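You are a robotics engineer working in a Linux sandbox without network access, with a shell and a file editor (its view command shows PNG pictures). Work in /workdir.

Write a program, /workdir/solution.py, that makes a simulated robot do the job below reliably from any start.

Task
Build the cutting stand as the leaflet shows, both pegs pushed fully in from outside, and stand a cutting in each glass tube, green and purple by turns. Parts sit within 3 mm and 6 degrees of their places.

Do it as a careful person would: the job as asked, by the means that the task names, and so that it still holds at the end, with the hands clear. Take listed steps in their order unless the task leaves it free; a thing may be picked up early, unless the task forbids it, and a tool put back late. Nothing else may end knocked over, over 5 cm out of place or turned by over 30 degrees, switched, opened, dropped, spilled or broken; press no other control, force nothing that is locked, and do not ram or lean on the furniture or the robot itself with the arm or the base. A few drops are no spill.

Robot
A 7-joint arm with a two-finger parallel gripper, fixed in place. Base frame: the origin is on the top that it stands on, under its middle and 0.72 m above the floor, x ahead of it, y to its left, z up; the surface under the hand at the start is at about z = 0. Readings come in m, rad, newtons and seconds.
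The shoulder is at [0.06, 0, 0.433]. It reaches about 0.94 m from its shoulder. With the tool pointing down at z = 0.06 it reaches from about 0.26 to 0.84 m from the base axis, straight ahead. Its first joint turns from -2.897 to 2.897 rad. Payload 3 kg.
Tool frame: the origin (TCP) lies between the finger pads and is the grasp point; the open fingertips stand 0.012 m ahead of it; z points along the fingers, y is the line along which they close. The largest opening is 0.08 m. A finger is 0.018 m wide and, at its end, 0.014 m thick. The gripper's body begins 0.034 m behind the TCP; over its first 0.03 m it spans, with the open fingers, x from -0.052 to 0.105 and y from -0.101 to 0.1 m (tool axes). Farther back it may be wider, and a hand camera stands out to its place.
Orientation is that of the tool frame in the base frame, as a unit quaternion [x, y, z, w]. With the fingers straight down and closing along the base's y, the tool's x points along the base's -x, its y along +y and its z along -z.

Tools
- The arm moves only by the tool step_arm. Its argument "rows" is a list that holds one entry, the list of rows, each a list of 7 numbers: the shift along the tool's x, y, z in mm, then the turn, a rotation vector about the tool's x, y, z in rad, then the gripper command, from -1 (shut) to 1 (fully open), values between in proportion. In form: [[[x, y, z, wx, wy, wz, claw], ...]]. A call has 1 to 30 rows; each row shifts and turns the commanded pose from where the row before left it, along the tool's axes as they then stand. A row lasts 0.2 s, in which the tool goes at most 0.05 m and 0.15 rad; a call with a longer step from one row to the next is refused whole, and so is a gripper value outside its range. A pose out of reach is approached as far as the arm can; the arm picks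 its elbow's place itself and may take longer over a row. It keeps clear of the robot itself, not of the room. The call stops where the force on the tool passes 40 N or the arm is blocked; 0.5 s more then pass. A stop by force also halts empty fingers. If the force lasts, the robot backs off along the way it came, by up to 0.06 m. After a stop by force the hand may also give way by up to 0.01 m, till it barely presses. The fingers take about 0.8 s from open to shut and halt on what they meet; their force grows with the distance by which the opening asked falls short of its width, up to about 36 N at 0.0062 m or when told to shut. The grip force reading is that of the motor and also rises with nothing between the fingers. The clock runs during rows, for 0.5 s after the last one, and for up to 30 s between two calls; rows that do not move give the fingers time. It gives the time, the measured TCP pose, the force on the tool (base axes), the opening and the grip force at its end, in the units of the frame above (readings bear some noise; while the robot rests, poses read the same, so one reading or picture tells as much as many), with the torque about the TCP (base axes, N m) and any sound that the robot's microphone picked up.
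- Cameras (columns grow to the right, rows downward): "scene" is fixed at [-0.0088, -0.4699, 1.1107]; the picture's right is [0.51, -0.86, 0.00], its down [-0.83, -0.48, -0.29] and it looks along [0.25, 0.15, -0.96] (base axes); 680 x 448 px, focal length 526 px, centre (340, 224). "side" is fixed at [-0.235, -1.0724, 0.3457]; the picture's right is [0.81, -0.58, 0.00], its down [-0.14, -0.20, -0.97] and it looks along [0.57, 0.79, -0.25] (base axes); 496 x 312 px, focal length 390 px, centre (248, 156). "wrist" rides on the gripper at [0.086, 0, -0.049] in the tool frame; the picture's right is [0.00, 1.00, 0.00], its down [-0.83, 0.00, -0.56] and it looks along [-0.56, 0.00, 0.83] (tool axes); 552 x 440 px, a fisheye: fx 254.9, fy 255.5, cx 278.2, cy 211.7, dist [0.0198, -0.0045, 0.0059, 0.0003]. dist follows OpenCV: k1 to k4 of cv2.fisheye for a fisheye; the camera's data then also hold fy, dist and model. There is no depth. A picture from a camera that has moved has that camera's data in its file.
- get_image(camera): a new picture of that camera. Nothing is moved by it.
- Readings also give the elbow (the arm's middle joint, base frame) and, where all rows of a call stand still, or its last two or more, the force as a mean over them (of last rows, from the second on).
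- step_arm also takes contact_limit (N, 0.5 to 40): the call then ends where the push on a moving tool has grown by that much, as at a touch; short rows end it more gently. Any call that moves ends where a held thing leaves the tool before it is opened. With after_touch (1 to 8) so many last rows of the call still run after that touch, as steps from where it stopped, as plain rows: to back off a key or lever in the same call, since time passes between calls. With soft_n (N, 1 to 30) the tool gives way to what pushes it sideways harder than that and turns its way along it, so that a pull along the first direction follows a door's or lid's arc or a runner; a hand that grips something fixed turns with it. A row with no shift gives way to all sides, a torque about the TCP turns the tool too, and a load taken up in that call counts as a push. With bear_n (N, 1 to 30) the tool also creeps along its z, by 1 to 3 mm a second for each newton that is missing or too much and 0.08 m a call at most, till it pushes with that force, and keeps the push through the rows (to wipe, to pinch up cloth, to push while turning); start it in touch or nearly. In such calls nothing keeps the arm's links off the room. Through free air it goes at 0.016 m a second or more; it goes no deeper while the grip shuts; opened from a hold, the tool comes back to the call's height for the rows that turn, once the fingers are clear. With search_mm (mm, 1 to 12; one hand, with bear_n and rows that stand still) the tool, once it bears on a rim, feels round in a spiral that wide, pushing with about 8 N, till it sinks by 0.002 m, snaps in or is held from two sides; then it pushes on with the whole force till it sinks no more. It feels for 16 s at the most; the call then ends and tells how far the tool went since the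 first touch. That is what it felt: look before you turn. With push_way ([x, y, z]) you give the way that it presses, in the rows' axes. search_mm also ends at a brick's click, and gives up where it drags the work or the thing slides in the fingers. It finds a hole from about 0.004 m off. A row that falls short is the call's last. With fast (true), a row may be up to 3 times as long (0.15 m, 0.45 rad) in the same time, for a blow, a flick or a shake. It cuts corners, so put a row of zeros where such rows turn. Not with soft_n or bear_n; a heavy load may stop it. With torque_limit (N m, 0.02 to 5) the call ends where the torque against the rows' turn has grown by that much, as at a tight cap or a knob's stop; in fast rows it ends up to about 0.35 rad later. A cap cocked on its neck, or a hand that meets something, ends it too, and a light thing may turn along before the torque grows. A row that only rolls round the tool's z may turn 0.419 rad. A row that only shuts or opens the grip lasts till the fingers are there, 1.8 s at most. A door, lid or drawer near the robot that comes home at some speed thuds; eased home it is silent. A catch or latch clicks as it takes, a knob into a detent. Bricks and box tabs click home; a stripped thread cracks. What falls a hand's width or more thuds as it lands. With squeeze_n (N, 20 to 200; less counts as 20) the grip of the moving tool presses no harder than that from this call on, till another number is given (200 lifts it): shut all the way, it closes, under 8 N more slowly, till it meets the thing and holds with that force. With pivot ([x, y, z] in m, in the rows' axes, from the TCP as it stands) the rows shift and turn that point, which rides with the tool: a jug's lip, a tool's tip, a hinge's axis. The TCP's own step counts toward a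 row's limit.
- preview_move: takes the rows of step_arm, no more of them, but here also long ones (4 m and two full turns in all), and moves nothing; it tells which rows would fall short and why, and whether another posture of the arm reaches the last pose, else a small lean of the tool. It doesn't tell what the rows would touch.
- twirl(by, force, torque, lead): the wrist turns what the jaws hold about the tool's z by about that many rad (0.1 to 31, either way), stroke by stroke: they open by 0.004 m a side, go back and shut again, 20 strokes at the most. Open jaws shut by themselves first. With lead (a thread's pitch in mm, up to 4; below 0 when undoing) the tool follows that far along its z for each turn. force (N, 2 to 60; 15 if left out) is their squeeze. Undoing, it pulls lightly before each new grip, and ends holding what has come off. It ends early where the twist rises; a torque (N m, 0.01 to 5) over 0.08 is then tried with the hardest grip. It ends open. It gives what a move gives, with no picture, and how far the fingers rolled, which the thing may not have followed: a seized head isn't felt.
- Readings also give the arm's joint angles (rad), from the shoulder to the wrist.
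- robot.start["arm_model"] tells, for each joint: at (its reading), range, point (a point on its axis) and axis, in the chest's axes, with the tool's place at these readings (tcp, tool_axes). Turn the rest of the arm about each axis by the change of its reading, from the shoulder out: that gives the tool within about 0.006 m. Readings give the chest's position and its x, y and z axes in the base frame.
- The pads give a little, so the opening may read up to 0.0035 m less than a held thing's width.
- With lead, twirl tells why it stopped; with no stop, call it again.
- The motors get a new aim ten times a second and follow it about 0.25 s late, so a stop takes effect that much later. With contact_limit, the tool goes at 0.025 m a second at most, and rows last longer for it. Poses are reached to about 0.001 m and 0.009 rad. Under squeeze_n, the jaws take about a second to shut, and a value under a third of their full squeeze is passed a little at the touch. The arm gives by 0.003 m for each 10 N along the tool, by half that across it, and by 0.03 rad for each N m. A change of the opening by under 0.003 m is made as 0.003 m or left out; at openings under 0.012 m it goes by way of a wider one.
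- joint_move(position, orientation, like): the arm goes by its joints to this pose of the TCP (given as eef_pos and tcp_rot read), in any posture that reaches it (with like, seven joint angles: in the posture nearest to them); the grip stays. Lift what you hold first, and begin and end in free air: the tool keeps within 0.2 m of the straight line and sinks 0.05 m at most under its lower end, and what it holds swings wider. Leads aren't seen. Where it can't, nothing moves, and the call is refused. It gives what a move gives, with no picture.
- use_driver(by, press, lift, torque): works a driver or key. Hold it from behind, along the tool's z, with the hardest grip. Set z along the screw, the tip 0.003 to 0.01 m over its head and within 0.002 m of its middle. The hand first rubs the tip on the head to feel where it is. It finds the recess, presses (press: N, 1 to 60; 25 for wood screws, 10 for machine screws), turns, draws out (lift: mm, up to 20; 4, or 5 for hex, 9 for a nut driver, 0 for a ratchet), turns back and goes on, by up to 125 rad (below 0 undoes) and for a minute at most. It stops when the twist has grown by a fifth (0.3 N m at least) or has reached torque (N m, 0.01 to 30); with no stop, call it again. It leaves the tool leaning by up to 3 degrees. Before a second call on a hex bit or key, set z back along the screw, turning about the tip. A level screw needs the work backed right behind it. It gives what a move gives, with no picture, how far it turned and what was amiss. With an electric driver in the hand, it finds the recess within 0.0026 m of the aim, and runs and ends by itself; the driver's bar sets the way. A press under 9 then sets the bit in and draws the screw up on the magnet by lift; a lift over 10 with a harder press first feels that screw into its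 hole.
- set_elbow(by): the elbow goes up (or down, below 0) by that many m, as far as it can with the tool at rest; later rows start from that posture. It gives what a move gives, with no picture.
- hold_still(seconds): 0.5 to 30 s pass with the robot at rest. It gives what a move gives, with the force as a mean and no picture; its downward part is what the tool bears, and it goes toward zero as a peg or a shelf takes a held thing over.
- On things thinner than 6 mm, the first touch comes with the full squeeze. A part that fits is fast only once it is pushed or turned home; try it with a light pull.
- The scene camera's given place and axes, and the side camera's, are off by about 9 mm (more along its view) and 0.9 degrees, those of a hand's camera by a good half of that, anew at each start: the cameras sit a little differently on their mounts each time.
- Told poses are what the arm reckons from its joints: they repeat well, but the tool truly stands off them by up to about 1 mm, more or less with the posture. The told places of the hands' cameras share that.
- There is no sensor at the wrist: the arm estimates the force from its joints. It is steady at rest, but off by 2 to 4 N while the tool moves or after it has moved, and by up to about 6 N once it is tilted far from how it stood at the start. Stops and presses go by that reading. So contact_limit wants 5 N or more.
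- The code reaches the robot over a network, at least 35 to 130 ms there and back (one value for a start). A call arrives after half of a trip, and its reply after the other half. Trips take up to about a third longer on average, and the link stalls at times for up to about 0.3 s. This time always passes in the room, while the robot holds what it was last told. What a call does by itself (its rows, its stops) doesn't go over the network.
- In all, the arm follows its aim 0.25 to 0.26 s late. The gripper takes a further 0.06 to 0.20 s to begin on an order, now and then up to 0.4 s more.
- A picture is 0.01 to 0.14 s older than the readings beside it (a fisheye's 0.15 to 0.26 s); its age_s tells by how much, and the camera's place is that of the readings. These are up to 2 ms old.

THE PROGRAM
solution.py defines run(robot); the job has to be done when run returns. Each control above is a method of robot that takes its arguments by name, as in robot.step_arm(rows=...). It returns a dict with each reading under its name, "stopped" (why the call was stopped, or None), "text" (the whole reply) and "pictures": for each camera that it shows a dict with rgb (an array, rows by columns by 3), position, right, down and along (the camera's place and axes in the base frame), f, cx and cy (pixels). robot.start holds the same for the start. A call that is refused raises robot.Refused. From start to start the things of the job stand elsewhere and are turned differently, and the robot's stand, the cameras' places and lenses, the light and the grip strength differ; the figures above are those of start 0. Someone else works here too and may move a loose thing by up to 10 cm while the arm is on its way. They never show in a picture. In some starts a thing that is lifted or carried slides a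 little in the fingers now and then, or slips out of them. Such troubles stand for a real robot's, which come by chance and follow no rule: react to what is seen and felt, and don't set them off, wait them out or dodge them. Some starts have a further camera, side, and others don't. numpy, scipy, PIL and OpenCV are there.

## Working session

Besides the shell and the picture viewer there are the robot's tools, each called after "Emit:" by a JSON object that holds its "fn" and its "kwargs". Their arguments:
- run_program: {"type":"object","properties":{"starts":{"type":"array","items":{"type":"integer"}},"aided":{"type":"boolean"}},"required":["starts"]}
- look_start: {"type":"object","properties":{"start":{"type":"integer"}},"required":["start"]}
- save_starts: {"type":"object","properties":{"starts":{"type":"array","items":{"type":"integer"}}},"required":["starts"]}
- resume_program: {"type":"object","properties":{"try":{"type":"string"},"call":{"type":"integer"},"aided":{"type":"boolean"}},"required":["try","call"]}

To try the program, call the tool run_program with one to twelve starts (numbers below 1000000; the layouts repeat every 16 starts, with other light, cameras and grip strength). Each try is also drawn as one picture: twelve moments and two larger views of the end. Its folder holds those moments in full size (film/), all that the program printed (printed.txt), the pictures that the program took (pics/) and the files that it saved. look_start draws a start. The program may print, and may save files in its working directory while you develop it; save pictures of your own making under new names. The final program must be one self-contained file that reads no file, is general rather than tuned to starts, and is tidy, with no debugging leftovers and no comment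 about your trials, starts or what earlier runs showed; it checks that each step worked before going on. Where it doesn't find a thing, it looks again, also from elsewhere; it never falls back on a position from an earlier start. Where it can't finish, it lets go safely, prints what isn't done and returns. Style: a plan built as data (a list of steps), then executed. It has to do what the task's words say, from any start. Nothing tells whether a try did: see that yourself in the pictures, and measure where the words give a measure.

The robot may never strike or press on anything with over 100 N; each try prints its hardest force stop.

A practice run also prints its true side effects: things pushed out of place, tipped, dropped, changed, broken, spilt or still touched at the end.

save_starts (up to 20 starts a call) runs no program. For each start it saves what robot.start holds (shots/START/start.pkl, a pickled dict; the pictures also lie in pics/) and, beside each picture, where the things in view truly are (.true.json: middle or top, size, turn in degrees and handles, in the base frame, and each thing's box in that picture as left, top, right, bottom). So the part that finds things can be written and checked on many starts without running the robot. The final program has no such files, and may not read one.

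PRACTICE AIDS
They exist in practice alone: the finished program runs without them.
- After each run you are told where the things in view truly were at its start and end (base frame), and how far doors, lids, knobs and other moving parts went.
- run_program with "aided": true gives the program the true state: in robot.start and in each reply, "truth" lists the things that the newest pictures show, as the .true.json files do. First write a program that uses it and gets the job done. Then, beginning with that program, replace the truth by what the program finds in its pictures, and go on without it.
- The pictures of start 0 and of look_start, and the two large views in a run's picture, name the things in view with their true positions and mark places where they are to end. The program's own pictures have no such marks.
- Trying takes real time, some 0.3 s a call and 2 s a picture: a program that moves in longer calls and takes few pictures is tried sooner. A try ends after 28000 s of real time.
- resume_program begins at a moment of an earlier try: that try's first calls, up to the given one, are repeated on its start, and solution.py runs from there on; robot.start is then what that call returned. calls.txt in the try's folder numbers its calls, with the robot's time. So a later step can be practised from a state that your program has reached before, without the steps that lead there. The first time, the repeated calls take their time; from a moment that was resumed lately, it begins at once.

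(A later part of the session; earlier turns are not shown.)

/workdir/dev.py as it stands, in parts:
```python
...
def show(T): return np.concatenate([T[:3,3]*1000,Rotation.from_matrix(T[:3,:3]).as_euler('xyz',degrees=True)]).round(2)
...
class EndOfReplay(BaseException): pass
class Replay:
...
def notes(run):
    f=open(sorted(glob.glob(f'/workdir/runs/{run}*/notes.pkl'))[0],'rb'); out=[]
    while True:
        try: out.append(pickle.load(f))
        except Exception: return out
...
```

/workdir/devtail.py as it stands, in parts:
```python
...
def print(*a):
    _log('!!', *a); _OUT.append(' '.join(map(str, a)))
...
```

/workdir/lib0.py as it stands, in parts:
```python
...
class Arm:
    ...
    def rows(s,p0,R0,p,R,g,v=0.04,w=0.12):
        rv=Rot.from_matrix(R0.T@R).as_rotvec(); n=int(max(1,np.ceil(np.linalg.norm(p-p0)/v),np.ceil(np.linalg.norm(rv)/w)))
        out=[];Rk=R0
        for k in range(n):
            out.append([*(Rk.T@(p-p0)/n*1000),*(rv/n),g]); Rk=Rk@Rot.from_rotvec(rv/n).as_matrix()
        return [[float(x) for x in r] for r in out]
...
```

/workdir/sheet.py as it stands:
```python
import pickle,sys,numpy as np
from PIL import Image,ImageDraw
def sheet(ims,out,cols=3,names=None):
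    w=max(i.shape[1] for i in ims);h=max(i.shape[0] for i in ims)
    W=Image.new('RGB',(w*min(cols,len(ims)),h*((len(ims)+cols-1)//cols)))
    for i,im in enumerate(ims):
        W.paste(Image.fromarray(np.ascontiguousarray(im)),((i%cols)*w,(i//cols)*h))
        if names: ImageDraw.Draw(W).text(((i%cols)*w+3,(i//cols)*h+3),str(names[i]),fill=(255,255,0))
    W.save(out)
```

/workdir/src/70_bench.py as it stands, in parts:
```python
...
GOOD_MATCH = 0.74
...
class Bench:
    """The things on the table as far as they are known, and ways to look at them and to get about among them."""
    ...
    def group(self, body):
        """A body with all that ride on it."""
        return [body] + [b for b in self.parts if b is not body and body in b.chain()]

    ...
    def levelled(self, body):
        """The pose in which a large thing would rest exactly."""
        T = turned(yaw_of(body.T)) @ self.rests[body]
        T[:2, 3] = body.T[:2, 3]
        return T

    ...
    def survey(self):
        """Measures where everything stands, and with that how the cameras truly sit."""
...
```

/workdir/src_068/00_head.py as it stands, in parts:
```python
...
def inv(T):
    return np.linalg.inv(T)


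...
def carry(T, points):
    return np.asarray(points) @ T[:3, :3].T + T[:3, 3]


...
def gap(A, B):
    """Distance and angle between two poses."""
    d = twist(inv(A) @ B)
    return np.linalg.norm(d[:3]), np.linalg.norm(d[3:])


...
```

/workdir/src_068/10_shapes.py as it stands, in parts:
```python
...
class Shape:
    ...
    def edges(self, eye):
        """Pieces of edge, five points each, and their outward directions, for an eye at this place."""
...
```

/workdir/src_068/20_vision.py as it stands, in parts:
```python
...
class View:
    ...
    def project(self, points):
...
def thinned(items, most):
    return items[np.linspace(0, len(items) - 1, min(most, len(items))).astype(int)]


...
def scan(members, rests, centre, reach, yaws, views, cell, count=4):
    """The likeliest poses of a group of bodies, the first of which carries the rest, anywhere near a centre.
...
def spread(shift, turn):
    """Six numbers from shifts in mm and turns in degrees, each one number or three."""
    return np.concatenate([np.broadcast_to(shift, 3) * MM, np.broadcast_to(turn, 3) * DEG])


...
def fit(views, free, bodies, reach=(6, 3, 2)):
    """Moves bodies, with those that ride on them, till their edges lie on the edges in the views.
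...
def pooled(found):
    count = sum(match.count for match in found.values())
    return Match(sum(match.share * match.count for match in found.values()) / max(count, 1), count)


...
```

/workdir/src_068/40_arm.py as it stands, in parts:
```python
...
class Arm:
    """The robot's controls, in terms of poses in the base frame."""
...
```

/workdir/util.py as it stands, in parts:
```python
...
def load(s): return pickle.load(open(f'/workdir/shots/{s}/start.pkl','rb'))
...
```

View /workdir/v/ov.png

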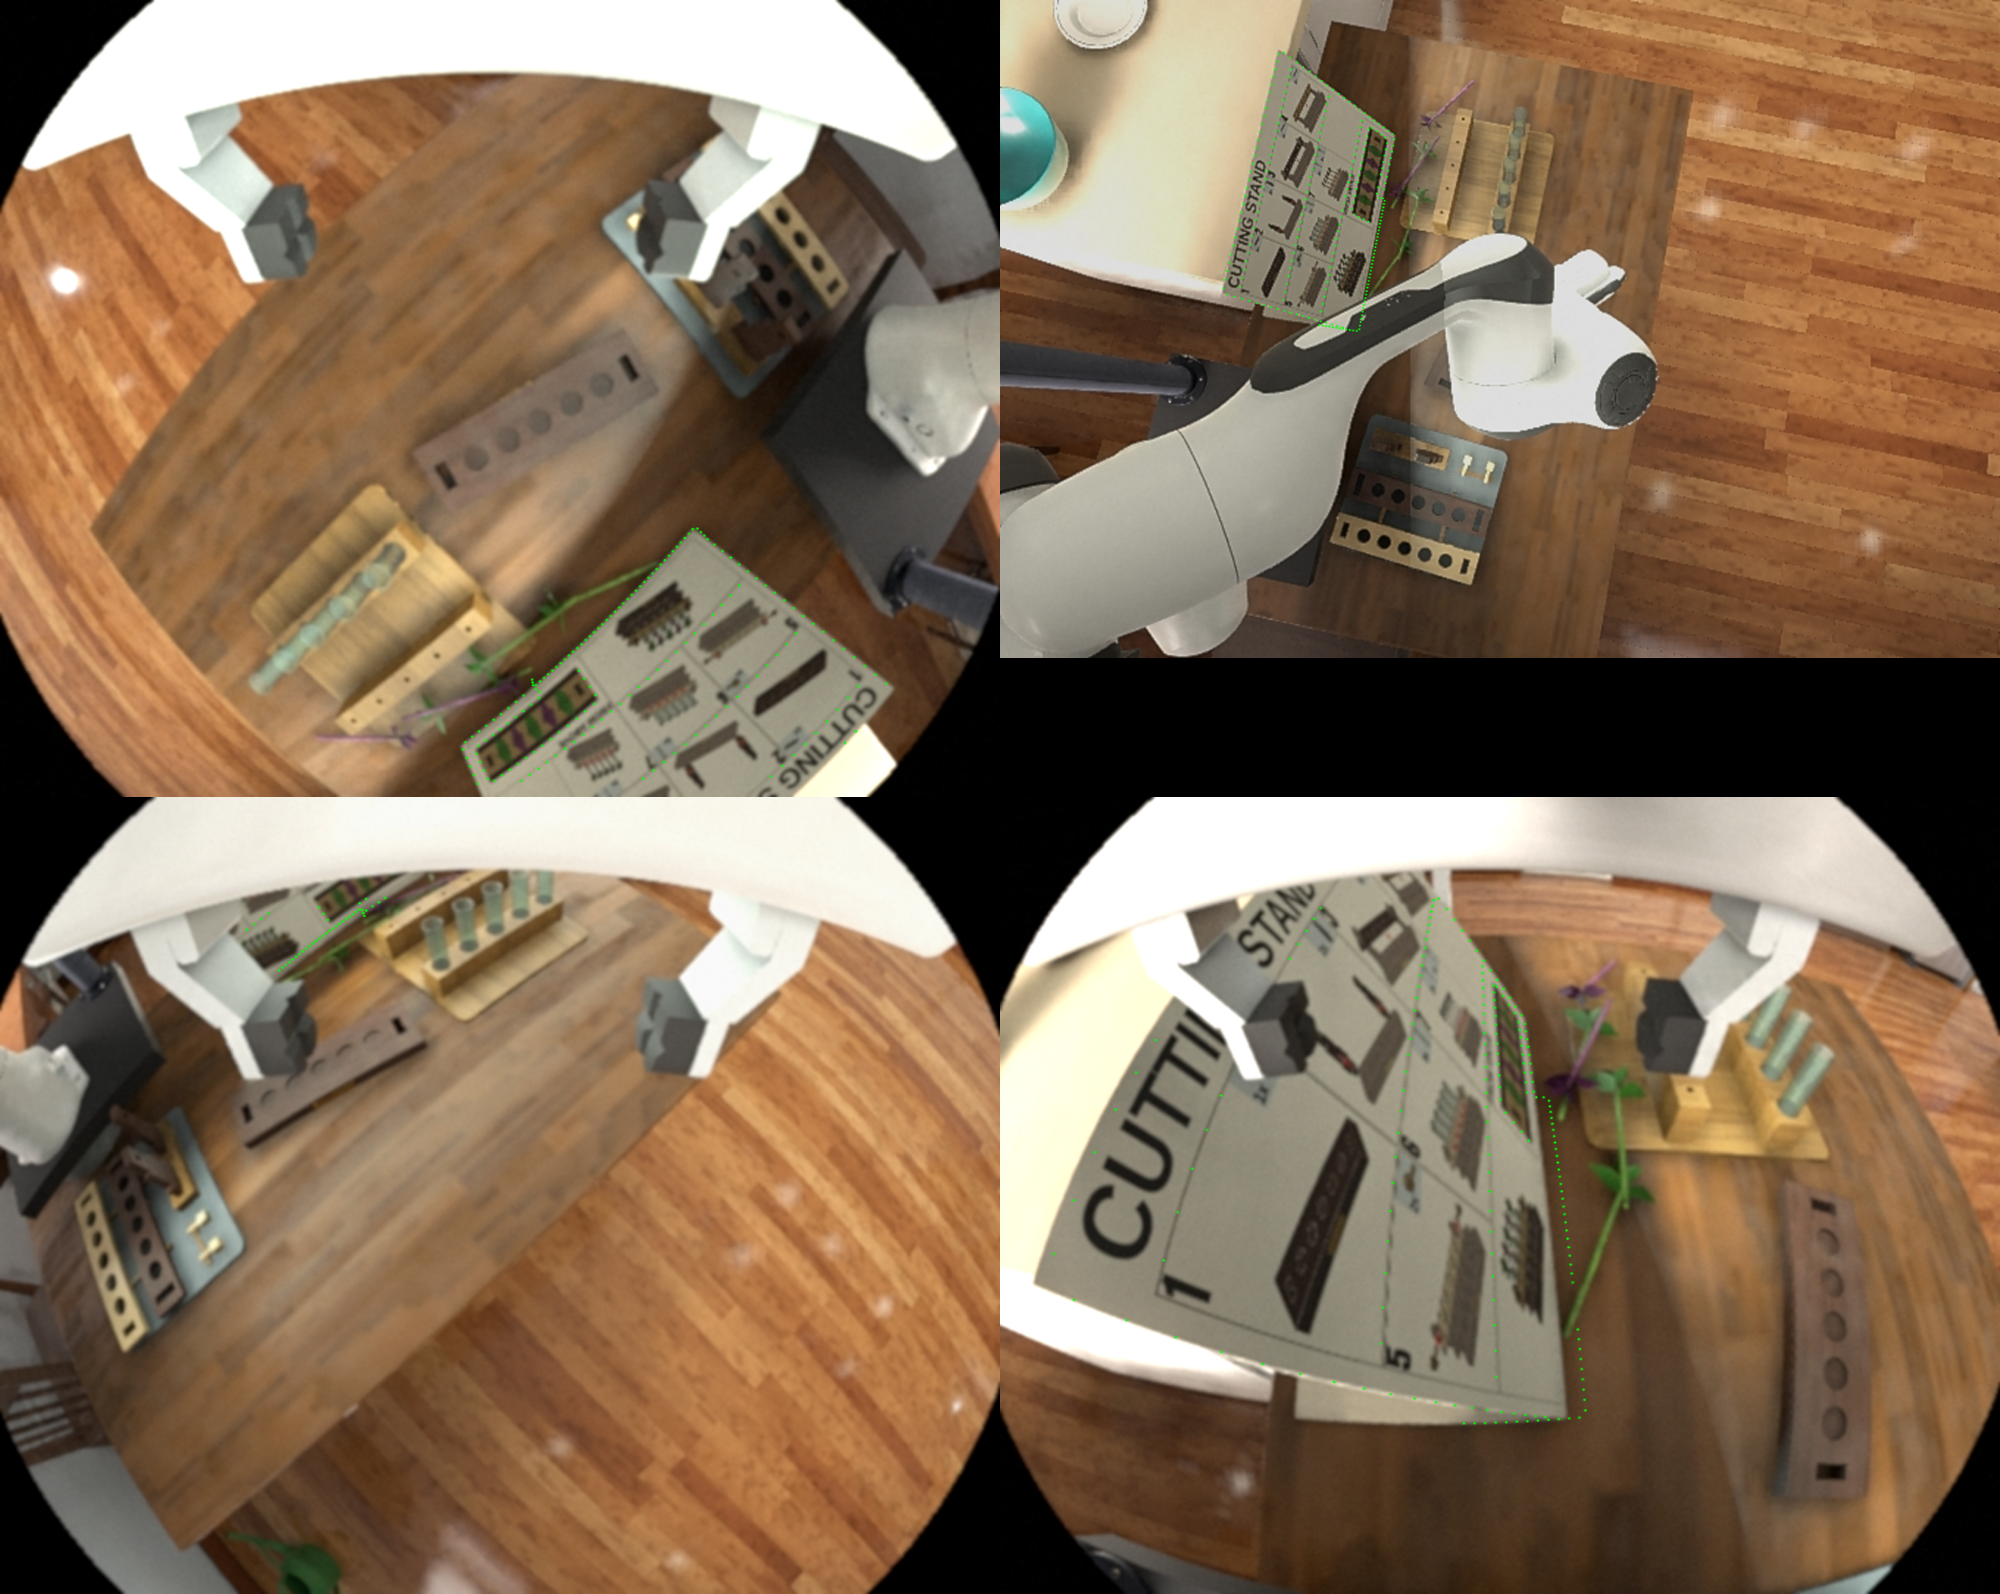

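```bash
cd /workdir && cat dev.py | head -80; cat src/20_vision*
```

```text
import glob,pickle,sys,json,time
_src=''.join(open(f).read() for f in sorted(glob.glob('/workdir/src/*.py')))
exec(compile(_src,'solution_dev','exec'))
from sheet import sheet
from PIL import Image
np.set_printoptions(precision=3,suppress=True,linewidth=170)
def draw(view,bodies,others=(),zoom=2,gain=1.0,flip=True,crop=None):
    im=cv2.resize(np.clip(view.rgb*gain,0,255).astype(np.uint8),None,fx=zoom,fy=zoom,interpolation=cv2.INTER_CUBIC)
    for b in bodies:
        P=view.edges(b,list(bodies)+list(others))
        held=b.chain()[-1].name=='hand'
        if getattr(b,'colour',None) is not None:
            P=np.array([[0,0,z] for z in range(0,158,6)]+[[0,y,132] for y in (-34,-22,-10,10,22,34)])*MM
            P=np.repeat(carry(b.at(view.tool),P)[:,None],5,1)
        if not len(P): continue
        uv=(view.project(P)+.5)*zoom-.5
        for u in uv[:,2]:
            if np.abs(u).max()<1e4: cv2.circle(im,tuple(int(x*16) for x in u),12 if zoom>1 else 6,(255,0,0) if held or getattr(b,'colour',None) else (0,255,0),-1,cv2.LINE_AA,4)
    if crop is not None: im=im[crop[1]*zoom:crop[3]*zoom,crop[0]*zoom:crop[2]*zoom]
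    return im[::-1,::-1] if flip and view.dist is not None else im
def toolof(o):
    T=pose(o['eef_pos']); T[:3,:3]=Rotation.from_quat(o['tcp_rot']).as_matrix(); return T
def P(x,y,z,yaw): return pose([x,y,z],[0,0,yaw*DEG])
def show(T): return np.concatenate([T[:3,3]*1000,Rotation.from_matrix(T[:3,:3]).as_euler('xyz',degrees=True)]).round(2)
def orth(view,T,xr,yr,res,grid=10,gain=1.0):
    """plane z=0 of pose T; ranges in mm; y up"""
    from PIL import ImageDraw
    xs=np.arange(xr[0],xr[1],res);ys=np.arange(yr[1],yr[0],-res)
    X,Y=np.meshgrid(xs,ys)
    uv=view.project(carry(T,np.stack([X,Y,0*X],-1)*MM)).astype(np.float32)
    im=np.clip(cv2.remap(view.rgb,uv[...,0],uv[...,1],cv2.INTER_CUBIC)*gain,0,255).astype(np.uint8)
    if grid:
        I=Image.fromarray(im);D=ImageDraw.Draw(I,'RGBA')
        for x in np.arange(np.ceil(xr[0]/grid)*grid,xr[1],grid):
            c=(x-xr[0])/res; D.line([(c,0),(c,len(ys))],fill=(0,255,255,45)); D.text((c+1,0),f'{x:.0f}',fill=(255,255,0))
        for y in np.arange(np.ceil(yr[0]/grid)*grid,yr[1],grid):
            c=(yr[1]-y)/res; D.line([(0,c),(len(xs),c)],fill=(0,255,255,45)); D.text((0,c),f'{y:.0f}',fill=(255,255,0))
        im=np.array(I)
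    return im
def true_bodies(s):
    from util import truth
    t=truth(s); g=lambda n:[x for x in t if x['name']==n]
    out={}
    b=g('cutting stand base')[0]; out['base']=Body('base',base_shape(),P(*b['centre'][:2],.022,b['yaw']))
    lo=np.array(g('lower rail')[0]['centre']); 
    if g('top rail'): y=unit((np.array(g('top rail')[0]['centre'])-lo)*[1,1,0])
    else: y=unit((lo-np.array(b['centre']))*[1,1,0])
    yw=g('lower rail')[0]['yaw']
    if heading((yw+90)*DEG)@y<0: yw+=180
    T=P(lo[0],lo[1],0,yw); out['tray']=Body('tray',tray_shape(),T)
    out['low']=Body('low',rail_shape(40.6),T@pose([0,0,.02])); out['top']=Body('top',rail_shape(28.8),T@pose([0,.087,.02]))
    for k,x in enumerate((5,85)): out[f'end{k}']=Body('end',end_shape(),T@P(x*MM,-.09,.026,90))
    for k,x in enumerate((-112,-67)): out[f'peg{k}']=Body('peg',peg_shape(),T@P(x*MM,-.0926,.015,90))
    tb=np.array([x['centre'] for x in g('glass tube')]); c=tb.mean(0); x=unit(tb[-1]-tb[0])
    if x@(c-lo)<0: x=-x
    T=frame([c[0],c[1],0],EZ,x); out['board']=Body('board',board_shape(),T)
    for k in range(5):
        out[f'tube{k}']=Body('tube',tube_shape(),T@pose([(k-2)*.05,0,.008]))
    return out
def records(run):
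    f=open(sorted(glob.glob(f'/workdir/runs/{run}*/rec.pkl'))[0],'rb'); out=[]
    while True:
        try: out.append(pickle.load(f))
        except Exception: return out
class EndOfReplay(BaseException): pass
class Replay:
    class Refused(Exception): pass
    def __init__(s,run,stop=None):
        s.L=records(run); s.start=s.L[0][2]; s.n=0; s.stop=stop
    def __getattr__(s,name):
        def call(**kw):
            s.n+=1
            if s.n>=len(s.L) or (s.stop and s.n>s.stop): raise EndOfReplay()
            n,k,o=s.L[s.n]
            if n!=name: print('DIVERGED at',s.n,n,name); raise EndOfReplay()
            if isinstance(o,str): raise s.Refused(o)
            return o
        return call
RUNS={0:'005_start0',7:'005_start7',**{s:f'006_start{s}' for s in (1,2,3,4,5,6,8)},**{s:f'007_start{s}' for s in range(9,16)}}
class PicArm(Arm):


# ---------------------------------------------------------------- pictures

CAMERA = pose([0.086, 0, -0.0489]) @ pose(turn=-34.22 * DEG * EY) @ pose(turn=90 * DEG * EZ)


class Mount:
    """How a camera truly sits, as against what is told of it."""

    def __init__(self):
        self.T = np.eye(4)


class View:
    """One picture, with its camera's pose and lens, and the pose and opening of the hand when it was taken."""

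    def __init__(self, picture, mount, tool, opening):
        self.rgb = np.asarray(picture["rgb"])[..., :3].astype(np.float32)
        self.told = frame(picture["position"], picture["along"], np.asarray(picture["right"], float))
        self.mount, self.tool = mount, tool
        self.focal = np.array([picture["f"], picture.get("fy", picture["f"])], float)
        self.centre = np.array([picture["cx"], picture["cy"]], float)
        self.dist = picture["dist"] if picture.get("model") == "fisheye" else None
        self.size = np.array(self.rgb.shape[1::-1])
        on_hand = gap(self.told, tool @ CAMERA)[0] < 0.02
        self.hand = Body("hand", hand_shape(opening, camera=not on_hand))
        if on_hand:
            self.tool = tool.copy()
            self.tool[:3, :3] = self.told[:3, :3] @ CAMERA[:3, :3].T
            self.told = self.tool @ CAMERA

    def imagined(self, tool):
        """The hand camera's view from another pose of the tool, without a picture."""
        view = copy.copy(self)
        view.tool, view.told = tool, tool @ CAMERA
        return view

    @property
    def T(self):
        return self.told @ self.mount.T

    @property
    def eye(self):
        return self.T[:3, 3]

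    def _bend(self, angle):
        return np.polyval(list(self.dist[::-1]) + [1], np.minimum(angle, 1.3) ** 2)

    def project(self, points):
        T = self.T
        c = (points - T[:3, 3]) @ T[:3, :3]
        if self.dist is None:
            return self.centre + self.focal * c[..., :2] / np.maximum(c[..., 2:], 1e-6)
        off = np.maximum(np.hypot(c[..., :1], c[..., 1:2]), 1e-9)
        angle = np.arctan2(off, c[..., 2:])
        return self.centre + self.focal * c[..., :2] * (angle * self._bend(angle) / off)

    def rays(self, pixels):
        """Directions in the base frame."""
        p = (np.asarray(pixels, float) - self.centre) / self.focal
        if self.dist is None:
            return unit(np.concatenate([p, np.ones_like(p[..., :1])], -1)) @ self.T[:3, :3].T
        off = np.maximum(np.linalg.norm(p, axis=-1, keepdims=True), 1e-9)
        angle = off
        for _ in range(6):
            angle = off / self._bend(angle)
        return np.concatenate([p * np.sin(angle) / off, np.cos(angle)], -1) @ self.T[:3, :3].T

    def on_level(self, pixels, height):
        rays = self.rays(pixels)
        return self.eye + rays * ((height - self.eye[2]) / np.minimum(rays[..., 2:], -1e-3))

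    def inside(self, pixels, border=4):
        ok = ((pixels > border) & (pixels < self.size - 1 - border)).all(-1)
        if self.dist is not None:
            ok &= np.linalg.norm(pixels - self.centre, axis=-1) < self.size[0] / 2 - 6 - border
        return ok

    def shows(self, points, bodies):
        """Which points are in the picture and not behind the hand or one of these bodies."""
        seen = self.inside(self.project(points))
        for body in [self.hand] + [b for b in bodies if b.shape.opaque]:
            if seen.any():
                back = inv(body.at(self.tool))
                seen[seen] = ~body.shape.hides(carry(back, self.eye), carry(back, points[seen]))
        return seen

    def edges(self, body, bodies):
        """The pieces of a body's edges that should show among these bodies, in the base frame."""
        T = body.at(self.tool)
        points, outward = body.shape.edges(carry(inv(T), self.eye))
        probes = carry(T, points[:, ::2] + 0.4 * MM * outward[:, None])
        points = carry(T, points)[self.shows(probes.reshape(-1, 3), bodies).reshape(-1, 3).all(1)]
        pixels = self.project(points[:, ::2])
        overgrown = sample(foliage(self), pixels).max(1, initial=0) > 0.6
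        return points[(np.linalg.norm(pixels[:, 2] - pixels[:, 0], axis=-1) > 1.2) & ~overgrown]


def sample(image, pixels):
    flat = pixels.reshape(-1, 2).astype(np.float32)
    padded = np.resize(flat, (len(flat) // 1024 + 1, 1024, 2))
    values = cv2.remap(image, padded, None, cv2.INTER_LINEAR, borderMode=cv2.BORDER_REPLICATE)
    return values.reshape((-1,) + image.shape[2:])[:len(flat)].reshape(pixels.shape[:-1] + image.shape[2:])


def edge_map(rgb, blur):
    """Edges as doubled-angle vectors of a length up to one, whichever side is the brighter."""
    smooth = cv2.GaussianBlur(rgb, (0, 0), 0.7)
    gx, gy = (cv2.Sobel(smooth, cv2.CV_32F, dx, 1 - dx, scale=1 / 8) for dx in (1, 0))
    xx, yy, xy = (gx * gx).sum(-1), (gy * gy).sum(-1), (gx * gy).sum(-1)
    faint = 1.5 + 0.035 * cv2.GaussianBlur(smooth.mean(-1), (0, 0), 3)
    power = np.maximum(xx + yy, 0.8 * cv2.dilate(xx + yy, np.ones((3, 3), np.uint8)))
    return cv2.GaussianBlur(np.dstack([xx - yy, 2 * xy]) / (power + faint ** 2)[..., None], (0, 0), blur)


def doubled(tangent):
    """The doubled-angle vector of the normal to this direction."""
    t = unit(tangent)
    return np.stack([t[..., 1] ** 2 - t[..., 0] ** 2, -2 * t[..., 0] * t[..., 1]], -1)


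def thinned(items, most):
    return items[np.linspace(0, len(items) - 1, min(most, len(items))).astype(int)]


def sweep(body, changes, views, bodies):
    """How well a body and its riders match the edges in the views after each of these small changes of its pose."""
    total, count = np.zeros(len(changes)), 0
    for view in views:
        pieces = thinned(np.concatenate([view.edges(b, bodies) for b in bodies if body in b.chain()]), 120)
        if not len(pieces):
            continue
        ends, T = view.project(pieces[:, [0, -1]]), body.at(view.tool)
        moves = T @ changes @ inv(T)
        pixels = view.project(pieces[:, 2] @ moves[:, :3, :3].transpose(0, 2, 1) + moves[:, None, :3, 3])
        match = (sample(edge_map(view.rgb, 1.5), pixels) * doubled(ends[:, 1] - ends[:, 0])).sum(-1)
        total += (match * view.inside(pixels)).sum(1)
        count += len(pieces)
    return total / max(count, 1)


def scan(members, rests, centre, reach, yaws, views, cell, count=4):
    """The likeliest poses of a group of bodies, the first of which carries the rest, anywhere near a centre.

    rests are the ways in which it may lie, each tried at these yaws and at every cell within reach.
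    """
    root, kept = members[0], members[0].T
    middle = np.array([centre[0], centre[1], 0.0])
    size, pad = int(reach / cell), int(0.27 / cell) if len(members) > 1 else int(1.3 * root.shape.radius() / cell) + 2
    across = np.arange(-size - pad, size + pad + 1) * cell
    ground = middle + np.stack(np.broadcast_arrays(across[None, :], across[:, None], 0.0), -1)

    @functools.lru_cache(None)
    def field(view, level):
        pixels = view.project(ground + level * 2 * cell * EZ)
        return cv2.split(edge_map(sample(view.rgb, pixels), 0.7) * view.inside(pixels, 6)[..., None])

    @functools.lru_cache(None)
    def outline(view, rest, sector):
        root.put(pose(middle, sector * 30 * DEG * EZ) @ rests[rest])
        pieces = np.concatenate([view.edges(member, members) for member in members])
        return carry(inv(root.at()), thinned(pieces, 130)[:, ::2])

    found = []
    for rest, yaw in itertools.product(range(len(rests)), yaws):
        T, total, used = pose(middle, yaw * EZ) @ rests[rest], np.zeros((2 * size + 1,) * 2, np.float32), 0
        for view in views:
            pieces = carry(T, outline(view, rest, round(yaw / (30 * DEG))))
            levels = np.round(pieces[:, 1, 2] / (2 * cell))
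            sight = pieces - view.eye
            flat = view.eye + sight * ((levels[:, None] * 2 * cell - view.eye[2]) / sight[..., 2])[..., None]
            corners = np.round((flat[:, 1, :2] - middle[:2]) / cell).astype(int).clip(-pad, pad) + pad
            for level, (x, y), normal in zip(levels, corners, doubled(flat[:, 2, :2] - flat[:, 0, :2])):
                for plane, share in zip(field(view, int(level)), normal):
                    cv2.scaleAdd(plane[y:y + 2 * size + 1, x:x + 2 * size + 1], share, total, total)
            used += len(pieces)
        for _ in range(count):
            _, best, _, (x, y) = cv2.minMaxLoc(total)
            found.append((best / (used + 10), moved(T, [(x - size) * cell, (y - size) * cell, 0])))
            cv2.circle(total, (x, y), int(0.015 / cell), -1.0, -1)
    root.T, best = kept, []
    for score, T in sorted(found, key=lambda entry: -entry[0]):
        if len(best) < count and all(gap(T, other)[0] > 0.012 or gap(T, other)[1] > 0.5 for _, other in best):
            best.append((score, T))
    return best


def find_edges(view, points, reach):
    """Looks across each piece of edge; gives its normal, and the offsets and strengths of the best steps."""
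    pixels = view.project(points)
    normal = unit(np.gradient(pixels, axis=1))[..., ::-1] * [-1, 1]
    offsets = np.arange(-reach - 1.5, reach + 1.6, 0.5)
    profile = sample(view.rgb, pixels[:, :, None] + offsets[:, None] * normal[:, :, None]).mean(1)
    profile = (profile[:, :-2] + 2 * profile[:, 1:-1] + profile[:, 2:]) / 4
    slope = np.linalg.norm(profile[:, 2:] - profile[:, :-2], axis=-1)
    slope /= 1.5 + 0.035 * profile.mean((1, 2))[:, None]
    left, middle, right = slope[:, :-2], slope[:, 1:-1], slope[:, 2:]
    peak = np.where((middle > left) & (middle >= right), middle, 0)
    where = offsets[3:-3] + 0.25 * (left - right) / np.minimum(left - 2 * middle + right, -1e-6)
    best = np.argsort(-peak, 1)[:, :3]
    peak, where = np.take_along_axis(peak, best, 1), np.take_along_axis(where, best, 1)
    strength = peak ** 2 / (1 + peak ** 2) * np.sqrt(peak / np.maximum(peak[:, :1], 1e-6))
    return normal[:, 2], np.where(peak > 0, where, 0), strength


def crowded(view, points):
    """Pieces that lie so close beside another that the two blur into one."""
    pixels = view.project(points[:, ::2])
    along, length = unit(pixels[:, 2] - pixels[:, 0]), np.linalg.norm(pixels[:, 2] - pixels[:, 0], axis=-1)
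    apart = pixels[None, :, 1] - pixels[:, None, 1]
    across = np.abs(apart[..., 0] * along[:, None, 1] - apart[..., 1] * along[:, None, 0])
    beside = np.abs((apart * along[:, None]).sum(-1)) < 0.7 * length[:, None]
    return (beside & (np.abs(along @ along.T) > 0.9) & (across > 0.6) & (across < 2.8)).any(1)


def spread(shift, turn):
    """Six numbers from shifts in mm and turns in degrees, each one number or three."""
    return np.concatenate([np.broadcast_to(shift, 3) * MM, np.broadcast_to(turn, 3) * DEG])


Match = collections.namedtuple("Match", "share count")


def fit(views, free, bodies, reach=(6, 3, 2)):
    """Moves bodies, with those that ride on them, till their edges lie on the edges in the views.

    free lists (body or mount, expected T, spread), the spread as six numbers in its own axes. Gives for each body
    that was moved the share of its pieces of edge that were found, and how many of them should show.
    """
    things = [thing for thing, _, _ in free]
    shown = [body for body in bodies if any(link in things for link in body.chain())]
    stiffness = np.concatenate([wide ** -2.0 for _, _, wide in free])
    found = {body: Match(0.0, 0) for body in shown}
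    for width in reach:
        rows = []
        for view, (owner, body) in itertools.product(views, enumerate(shown)):
            points = view.edges(body, bodies)
            if not len(points):
                continue
            normal, where, strength = find_edges(view, points, width)
            middle = points[:, 2]
            pull = ((view.project(middle[:, None] + 1e-5 * np.eye(3)) - view.project(middle)[:, None])
                    * normal[:, None]).sum(-1) / 1e-5
            J = np.zeros((len(points), len(things), 6))
            for index, thing in enumerate(things):
                if thing is view.mount or thing in body.chain():
                    T, sign = (view.T, -1) if thing is view.mount else (thing.at(view.tool), 1)
                    own = sign * pull @ T[:3, :3]
                    J[:, index] = np.hstack([own, np.cross(carry(inv(T), middle), own)])
            trust = np.where(crowded(view, points), 0.15, 1.0)
            rows.append((J.reshape(len(points), -1), where, strength, trust, np.full(len(points), owner)))
        if not rows:
            break
        J, offsets, strengths, trust, owners = (np.concatenate(column) for column in zip(*rows))
        astray = np.concatenate([twist(inv(expected) @ thing.T) for thing, expected, _ in free])
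        change = np.zeros(len(stiffness))
        for scale in np.geomspace(max(width / 2, 0.6), max(width / 6, 0.5), 6):
            vote = strengths / (1 + ((offsets - (J @ change)[:, None]) / scale) ** 2) ** 2
            weight = trust * vote.max(1) / max(scale, 0.7) ** 2
            aim = np.take_along_axis(offsets, vote.argmax(1)[:, None], 1)[:, 0]
            change = np.linalg.solve((J.T * weight) @ J + np.diag(stiffness), J.T @ (weight * aim) - stiffness * astray)
        for thing, (shift, turn) in zip(things, change.reshape(-1, 2, 3)):
            thing.T = thing.T @ pose(shift, turn)
        hit = (strengths * (np.abs(offsets - (J @ change)[:, None]) < 1.0)).max(1)
        for owner, body in enumerate(shown):
            mine = trust * (owners == owner)
            found[body] = Match(float(mine @ hit / max(mine.sum(), 1)), int(mine.sum()))
    return found


def veil(tube, views, bodies):
    """How much cooler the colours are just inside a tube's outline than just outside it, as they are behind glass."""
    found = [0.0]
    for view in views:
        points = carry(inv(tube.at()), view.edges(tube, bodies)[:, 2])
        points = points[np.abs(points[:, 2] - 0.06) < 0.05]
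        rgb = sample(view.rgb, view.project(carry(tube.at(), points * np.array([[[0.55, 0.55, 1]], [[1.45, 1.45, 1]]]))))
        found += list(np.subtract(*(rgb @ [-1, 0.5, 0.5] / (rgb.mean(-1) + 20))))
    return np.mean(found)


def pooled(found):
    count = sum(match.count for match in found.values())
    return Match(sum(match.share * match.count for match in found.values()) / max(count, 1), count)


def mixes(shifts, turns):
    """Every mix of shifts (mm) along the three axes and turns (degrees) about them, the small ones first."""
    x = np.array(list(itertools.product(*map(np.atleast_1d, shifts + turns))), float)
    x = x[np.argsort(((x / np.maximum(np.abs(x).max(0), 1e-9)) ** 2).sum(1), kind="stable")]
    return pose(x[:, :3] * MM, x[:, 3:] * DEG)


def track(body, expected, wide, jumps, views, bodies, riders=(), doubt=0.1):
    """Measures a body that is either near its expected pose or has made one of these jumps from there.

    riders are further entries for fit; a jump has to match better by doubt. Gives the match, and whether it has jumped.
    """
    things = [body] + [thing for thing, _, _ in riders]
    before = [thing.T for thing in things]
    jump = jumps[np.argmax(sweep(body, jumps, views, bodies) * np.linspace(1, 0.85, len(jumps)))]
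    trials = []
    for change, least, handicap in ((np.eye(4), 0, 0), (jump, spread(0.6, 0.35), doubt)):
        for thing, T in zip(things, [before[0] @ change] + before[1:]):
            thing.T = T
        match = pooled(fit(views, [(body, expected @ change, np.maximum(wide, least)), *riders], bodies, (4, 3, 2, 2)))
        trials.append((match.share * match.count / (match.count + 3) - handicap, match, [thing.T for thing in things]))
    jumped = trials[1][0] > trials[0][0]
    _, match, poses = trials[int(jumped)]
    for thing, T in zip(things, poses):
        thing.T = T
    return match, jumped
```

```bash
cd /workdir && sed -n 80,140p dev.py; cat py; nproc; cat > t97.py <<'E'
from dev import *
run=sys.argv[1]
R=Replay(run,stop=34)
def spy(self, body, views, centre, reach, yaws, cell):
    members = [b for b in self.group(body) if b.kind not in ("peg", "tube", "cutting")]
    others = [b for b in self.bodies if b not in members]
    place, seen = body.T, False
    for view in views:
        best, sighting = GOOD_MATCH, None
        out=[]
        for T in [place] + [T for _, T in scan(members, [self.rests[body]], centre, reach, yaws, [view], cell, 3)]:
            if any(gap(T, b.T)[0] < 0.17 for b in (self.board, self.tray, self.base) if b in others):
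                continue
            body.T = T
            found = fit([view], [(body, T, spread(8, [1, 1, 4]))], others + members, (5, 3, 2))
            match = pooled({member: found[member] for member in members})
            quality = match.share * match.count / (match.count + 0.04 * len(body.shape.points) + 1)
            out.append(f'{quality:.2f}({match.share:.2f},{match.count})@{show(body.T)[[0,1,5]].round()}')
            if quality > best:
                points = thinned(np.concatenate([view.edges(b, others + members)[:, 2] for b in members]), 16)
                best, place = quality, self.levelled(body)
                sighting = (view, body, carry(inv(body.T), points), view.project(points))
        print(R.n,body.name,'wrist' if view.dist is not None else 'scene',*out)
        if sighting:
            seen = True
            self.sightings.append(sighting)
    body.T = place
    return seen
Bench.spy=spy
b=Bench(Arm(R))
try: b.survey()
except EndOfReplay: pass
E
./py t97.py 069_start30012
```

```text
class PicArm(Arm):
    """plays back only the pictures of a run"""
    def __init__(s,run):
        s.L=records(run)
        class R: start=s.L[0][2]; Refused=Trouble
        Arm.__init__(s,R)
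        s.pics={c:[o for n,k,o in s.L[1:] if n=='get_image' and k['camera']==c] for c in ('wrist','scene')}
        s.prev={id(o):p for (_,_,p),(n,k,o) in zip(s.L,s.L[1:])}
    def glide(s,*a,**k): return True
    def look(s,camera='wrist'):
        o=s.pics[camera].pop(0); r=o
        while 'eef_pos' not in r: r=s.prev[id(r)]
        s._note(r); v=s._view(camera,o['pictures'][camera]); s.hand.T=v.tool; return v
class PicBench(Bench):
    def look_at(s,*a,**k): return s.arm.look()
def surveyed(s):
    """bench with saved survey result and the survey's views"""
    b=PicBench(PicArm(RUNS[s])); a=b.arm
    T,M=pickle.load(open(f'/workdir/v/survey{s}.pkl','rb'))
    for n in T: getattr(b,n).T=T[n]
    for k in M: a.mounts[k].T=M[k]
    for x in (b.board,b.tray,b.base): b.bodies+=b.group(x)
    b.bodies+=[b.leaflet,b.counter]; b.counter.ride(None)
    views=[a.look() for _ in range(len(a.pics['wrist']))]
    a.look('scene'); views.append(a.look('scene'))
    return b,views
def tile(ims,cols):
    h=max(i.shape[0] for i in ims); w=max(i.shape[1] for i in ims)
    out=np.zeros((h*-(-len(ims)//cols),w*cols,3),np.uint8)
    for k,i in enumerate(ims): out[k//cols*h:k//cols*h+i.shape[0],k%cols*w:k%cols*w+i.shape[1]]=i
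    return out
def save(im,name): Image.fromarray(np.ascontiguousarray(im)).save(f'/workdir/v/{name}.png')
def note(*a): pass
SHAPES={'table':table_shape,'mounting':mounting_shape,'board':board_shape,'tray':tray_shape,'base':base_shape,'leaflet':leaflet_shape,'counter':counter_shape,
 'lower rail':lambda:rail_shape(40.6),'top rail':lambda:rail_shape(28.8),'end':end_shape,'peg':peg_shape,'tube':tube_shape,'green cutting':cutting_shape,'purple cutting':cutting_shape}
def notes(run):
    f=open(sorted(glob.glob(f'/workdir/runs/{run}*/notes.pkl'))[0],'rb'); out=[]
    while True:
        try: out.append(pickle.load(f))
        except Exception: return out
@functools.lru_cache(2)
def run_data(run): return records(run),notes(run)
def view_at(run,n,mounts):
    L,_=run_data(run)
    while L[n][0]!='get_image': n-=1
    m=n
    while isinstance(L[m][2],str) or 'eef_pos' not in L[m][2]: m-=1
    cam=L[n][1]['camera']; mt=Mount(); mt.T=mounts.get(cam,np.eye(4))
    return View(L[n][2]['pictures'][cam],mt,toolof(L[m][2]),round(L[m][2]['width'],3))
def state_at(run,n,first=True):
    """view of the picture at or before call n, and the bodies as noted first at or after n"""
    L,N=run_data(run); c=[x for x in N if x[0]>=n]; st=c[0][2] if first else [x for x in c if x[0]==c[0][0]][-1][2]
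    v=view_at(run,n,st['mounts']); hand=Body('hand',None,v.tool); B=[]
    for name,kind,col,W,T,par in st['bodies']:
        if name not in SHAPES: continue
        b=Body(name,SHAPES[name](),W,kind=kind,colour=col); b.par=par
        if par=='hand': b.parent=hand; b.T=T
        B.append(b)
    for b in B:
        if b.par and b.par!='hand': b.ride(([x for x in B if x.name==b.par] or [None])[0])
    return v,B
#!/bin/bash
cd /workdir; PYTHONPATH=/workdir:$PYTHONPATH exec python "$@"
2
5 board scene 0.00(0.00,0)@[0. 0. 0.] 0.85(0.92,219)@[326. 709.  90.] 0.50(0.53,217)@[214. 717.  92.] 0.67(0.73,219)@[326. 690.  90.]
5 board wrist 0.26(0.27,268)@[328. 710.  91.] 0.72(0.77,267)@[339. 696.  90.] 0.44(0.47,274)@[229. 691. -90.] 0.55(0.59,265)@[339. 675.  90.]
5 board scene 0.83(0.90,208)@[326. 710.  90.] 0.83(0.90,208)@[326. 710.  90.] 0.41(0.44,237)@[803. 697.  -0.] 0.45(0.48,242)@[802. 776.  -0.]
5 tray scene 0.47(0.61,28)@[ 1.  2. -1.] 0.77(0.79,520)@[278. -35.  -5.] 0.58(0.59,531)@[318. -39.  -4.] 0.85(0.86,529)@[285.  52. 175.]
5 tray wrist 0.46(0.47,265)@[286.  42. 176.] 0.75(0.78,262)@[298.  41. 176.] 0.52(0.54,269)@[219.  49. 175.]
5 tray scene 0.63(0.64,538)@[299.  50. 176.] 0.90(0.91,538)@[285.  52. 175.] 0.77(0.79,520)@[278. -35.  -5.] 0.58(0.59,533)@[318. -38.  -4.]
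5 base scene 0.35(0.87,6)@[ 1.  1. -1.] 0.47(0.49,173)@[120. 873. 103.] 0.47(0.49,173)@[120. 873. -77.]
5 base wrist 0.29(0.49,13)@[-3.  0. -0.] 0.71(0.74,186)@[331. 383.  76.] 0.71(0.74,186)@[ 331.  383. -104.] 0.48(0.50,186)@[ 340.  422. -104.]
5 base scene 0.33(0.82,6)@[ 1.  0. -1.] 0.45(0.47,186)@[-154.  556.  -87.]
5 leaflet scene 0.22(0.26,46)@[0. 1. 1.] 0.82(0.85,219)@[ 78. 565.  93.] 0.74(0.78,219)@[ 78. 545.  92.] 0.70(0.73,219)@[ 78. 579.  92.]
5 leaflet wrist 0.36(0.39,120)@[ 75. 564.  95.] 0.81(0.87,140)@[ 94. 546.  92.] 0.66(0.71,134)@[ 94. 561.  92.]
5 leaflet scene 0.50(0.53,205)@[ 89. 546.  91.] 0.82(0.85,219)@[ 76. 568.  93.] 0.73(0.76,219)@[ 78. 544.  92.] 0.73(0.76,219)@[ 74. 580.  93.]
9 base wrist 0.09(0.90,1)@[-1. -0.  0.]
9 base scene 0.10(0.53,2)@[ 3. -0. -1.] 0.78(0.94,43)@[ 34. 643.  93.] 0.80(0.97,42)@[ 34. 637. -87.] 0.83(0.96,54)@[ 41. 484. -87.]
12 tray wrist 0.17(0.17,596)@[286.  54. 175.] 0.85(0.86,613)@[291.  39. 175.] 0.52(0.52,549)@[331.  36. 175.] 0.50(0.51,590)@[251.  43. 175.]
15 tray wrist 0.34(0.34,706)@[291.  38. 175.] 0.86(0.87,700)@[300.  33. 176.] 0.57(0.58,686)@[340.  30. 176.] 0.57(0.57,701)@[260.  36. 175.]
18 base wrist 0.67(0.78,54)@[ 39. 481. -87.] 0.38(0.40,142)@[124. 500. -88.] 0.32(0.33,169)@[127. 421. -88.] 0.37(0.40,148)@[122. 533. -87.]
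21 board wrist 0.18(0.19,246)@[327. 710.  90.] 0.75(0.80,250)@[339. 687.  90.] 0.55(0.60,235)@[339. 636.  90.] 0.53(0.56,246)@[339. 737.  90.]
24 board wrist 0.26(0.28,256)@[337. 690.  90.] 0.65(0.69,258)@[329. 695.  90.] 0.44(0.47,258)@[329. 664.  90.] 0.46(0.49,256)@[329. 721.  90.]
27 board wrist 0.72(0.78,236)@[342. 691.  90.] 0.72(0.78,236)@[342. 691.  90.] 0.48(0.51,244)@[342. 741.  89.] 0.47(0.50,253)@[342. 641.  90.]
30 board wrist 0.81(0.87,238)@[332. 685.  90.] 0.80(0.86,238)@[332. 685.  90.] 0.53(0.57,234)@[332. 735.  90.] 0.58(0.62,231)@[333. 635.  90.]
```

```bash
cd /workdir && cat > t98.py <<'E'
from dev import *
import dev
def records(run):
    f=open(sorted(glob.glob(f'/workdir/runs/{run}*/rec.pkl'))[0],'rb'); return [pickle.load(f) for _ in range(60)]
dev.records=records
for run in sys.argv[1:]:
    R=Replay(run); rows=[]
    def spy(self, body, views, centre, reach, yaws, cell):
        members = [b for b in self.group(body) if b.kind not in ("peg", "tube", "cutting")]
        others = [b for b in self.bodies if b not in members]
        place, seen = body.T, False
        for view in views:
            best, sighting = GOOD_MATCH, None
            out=[]
            for T in [place] + [T for _, T in scan(members, [self.rests[body]], centre, reach, yaws, [view], cell, 3)]:
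                if any(gap(T, b.T)[0] < 0.17 for b in (self.board, self.tray, self.base) if b in others):
                    continue
                body.T = T
                found = fit([view], [(body, T, spread(8, [1, 1, 4]))], others + members, (5, 3, 2))
                match = pooled({member: found[member] for member in members})
                quality = match.share * match.count / (match.count + 0.04 * len(body.shape.points) + 1)
                out.append((quality,match,body.T))
                if quality > best:
                    points = thinned(np.concatenate([view.edges(b, others + members)[:, 2] for b in members]), 16)
                    best, place = quality, self.levelled(body)
                    sighting = (view, body, carry(inv(body.T), points), view.project(points))
            rows.append((R.n,body.name,'wrist' if view.dist is not None else 'scene',reach,out))
            if sighting:
                seen = True
                self.sightings.append(sighting)
        body.T = place
        return seen
    Bench.spy=spy
    def stop(*a): raise EndOfReplay()
    Bench.calibrate=stop
    b=Bench(Arm(R))
    try: b.survey()
    except (EndOfReplay,Trouble): pass
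    f=open(f'/workdir/runs/{run}/notes.pkl','rb')
    while True:
        x=pickle.load(f)
        if x[0]>0: break
    final={n:W for n,k,c,W,T,p in x[2]['bodies']}
    pickle.dump(([(a,b_,c,d,[(q,tuple(m),T) for q,m,T in o]) for a,b_,c,d,o in rows],final),open(f'/workdir/v/spy_{run}.pkl','wb'))
E
ls runs | grep -E '^(054|063|068|069)' > /tmp/rl; wc -l /tmp/rl; export OMP_NUM_THREADS=1; (head -24 /tmp/rl | xargs ./py t98.py > /tmp/a.out 2>&1 &) ; tail -24 /tmp/rl | xargs ./py t98.py > /tmp/b.out 2>&1; cat /tmp/a.out /tmp/b.out | head
```

```text
48 /tmp/rl
```

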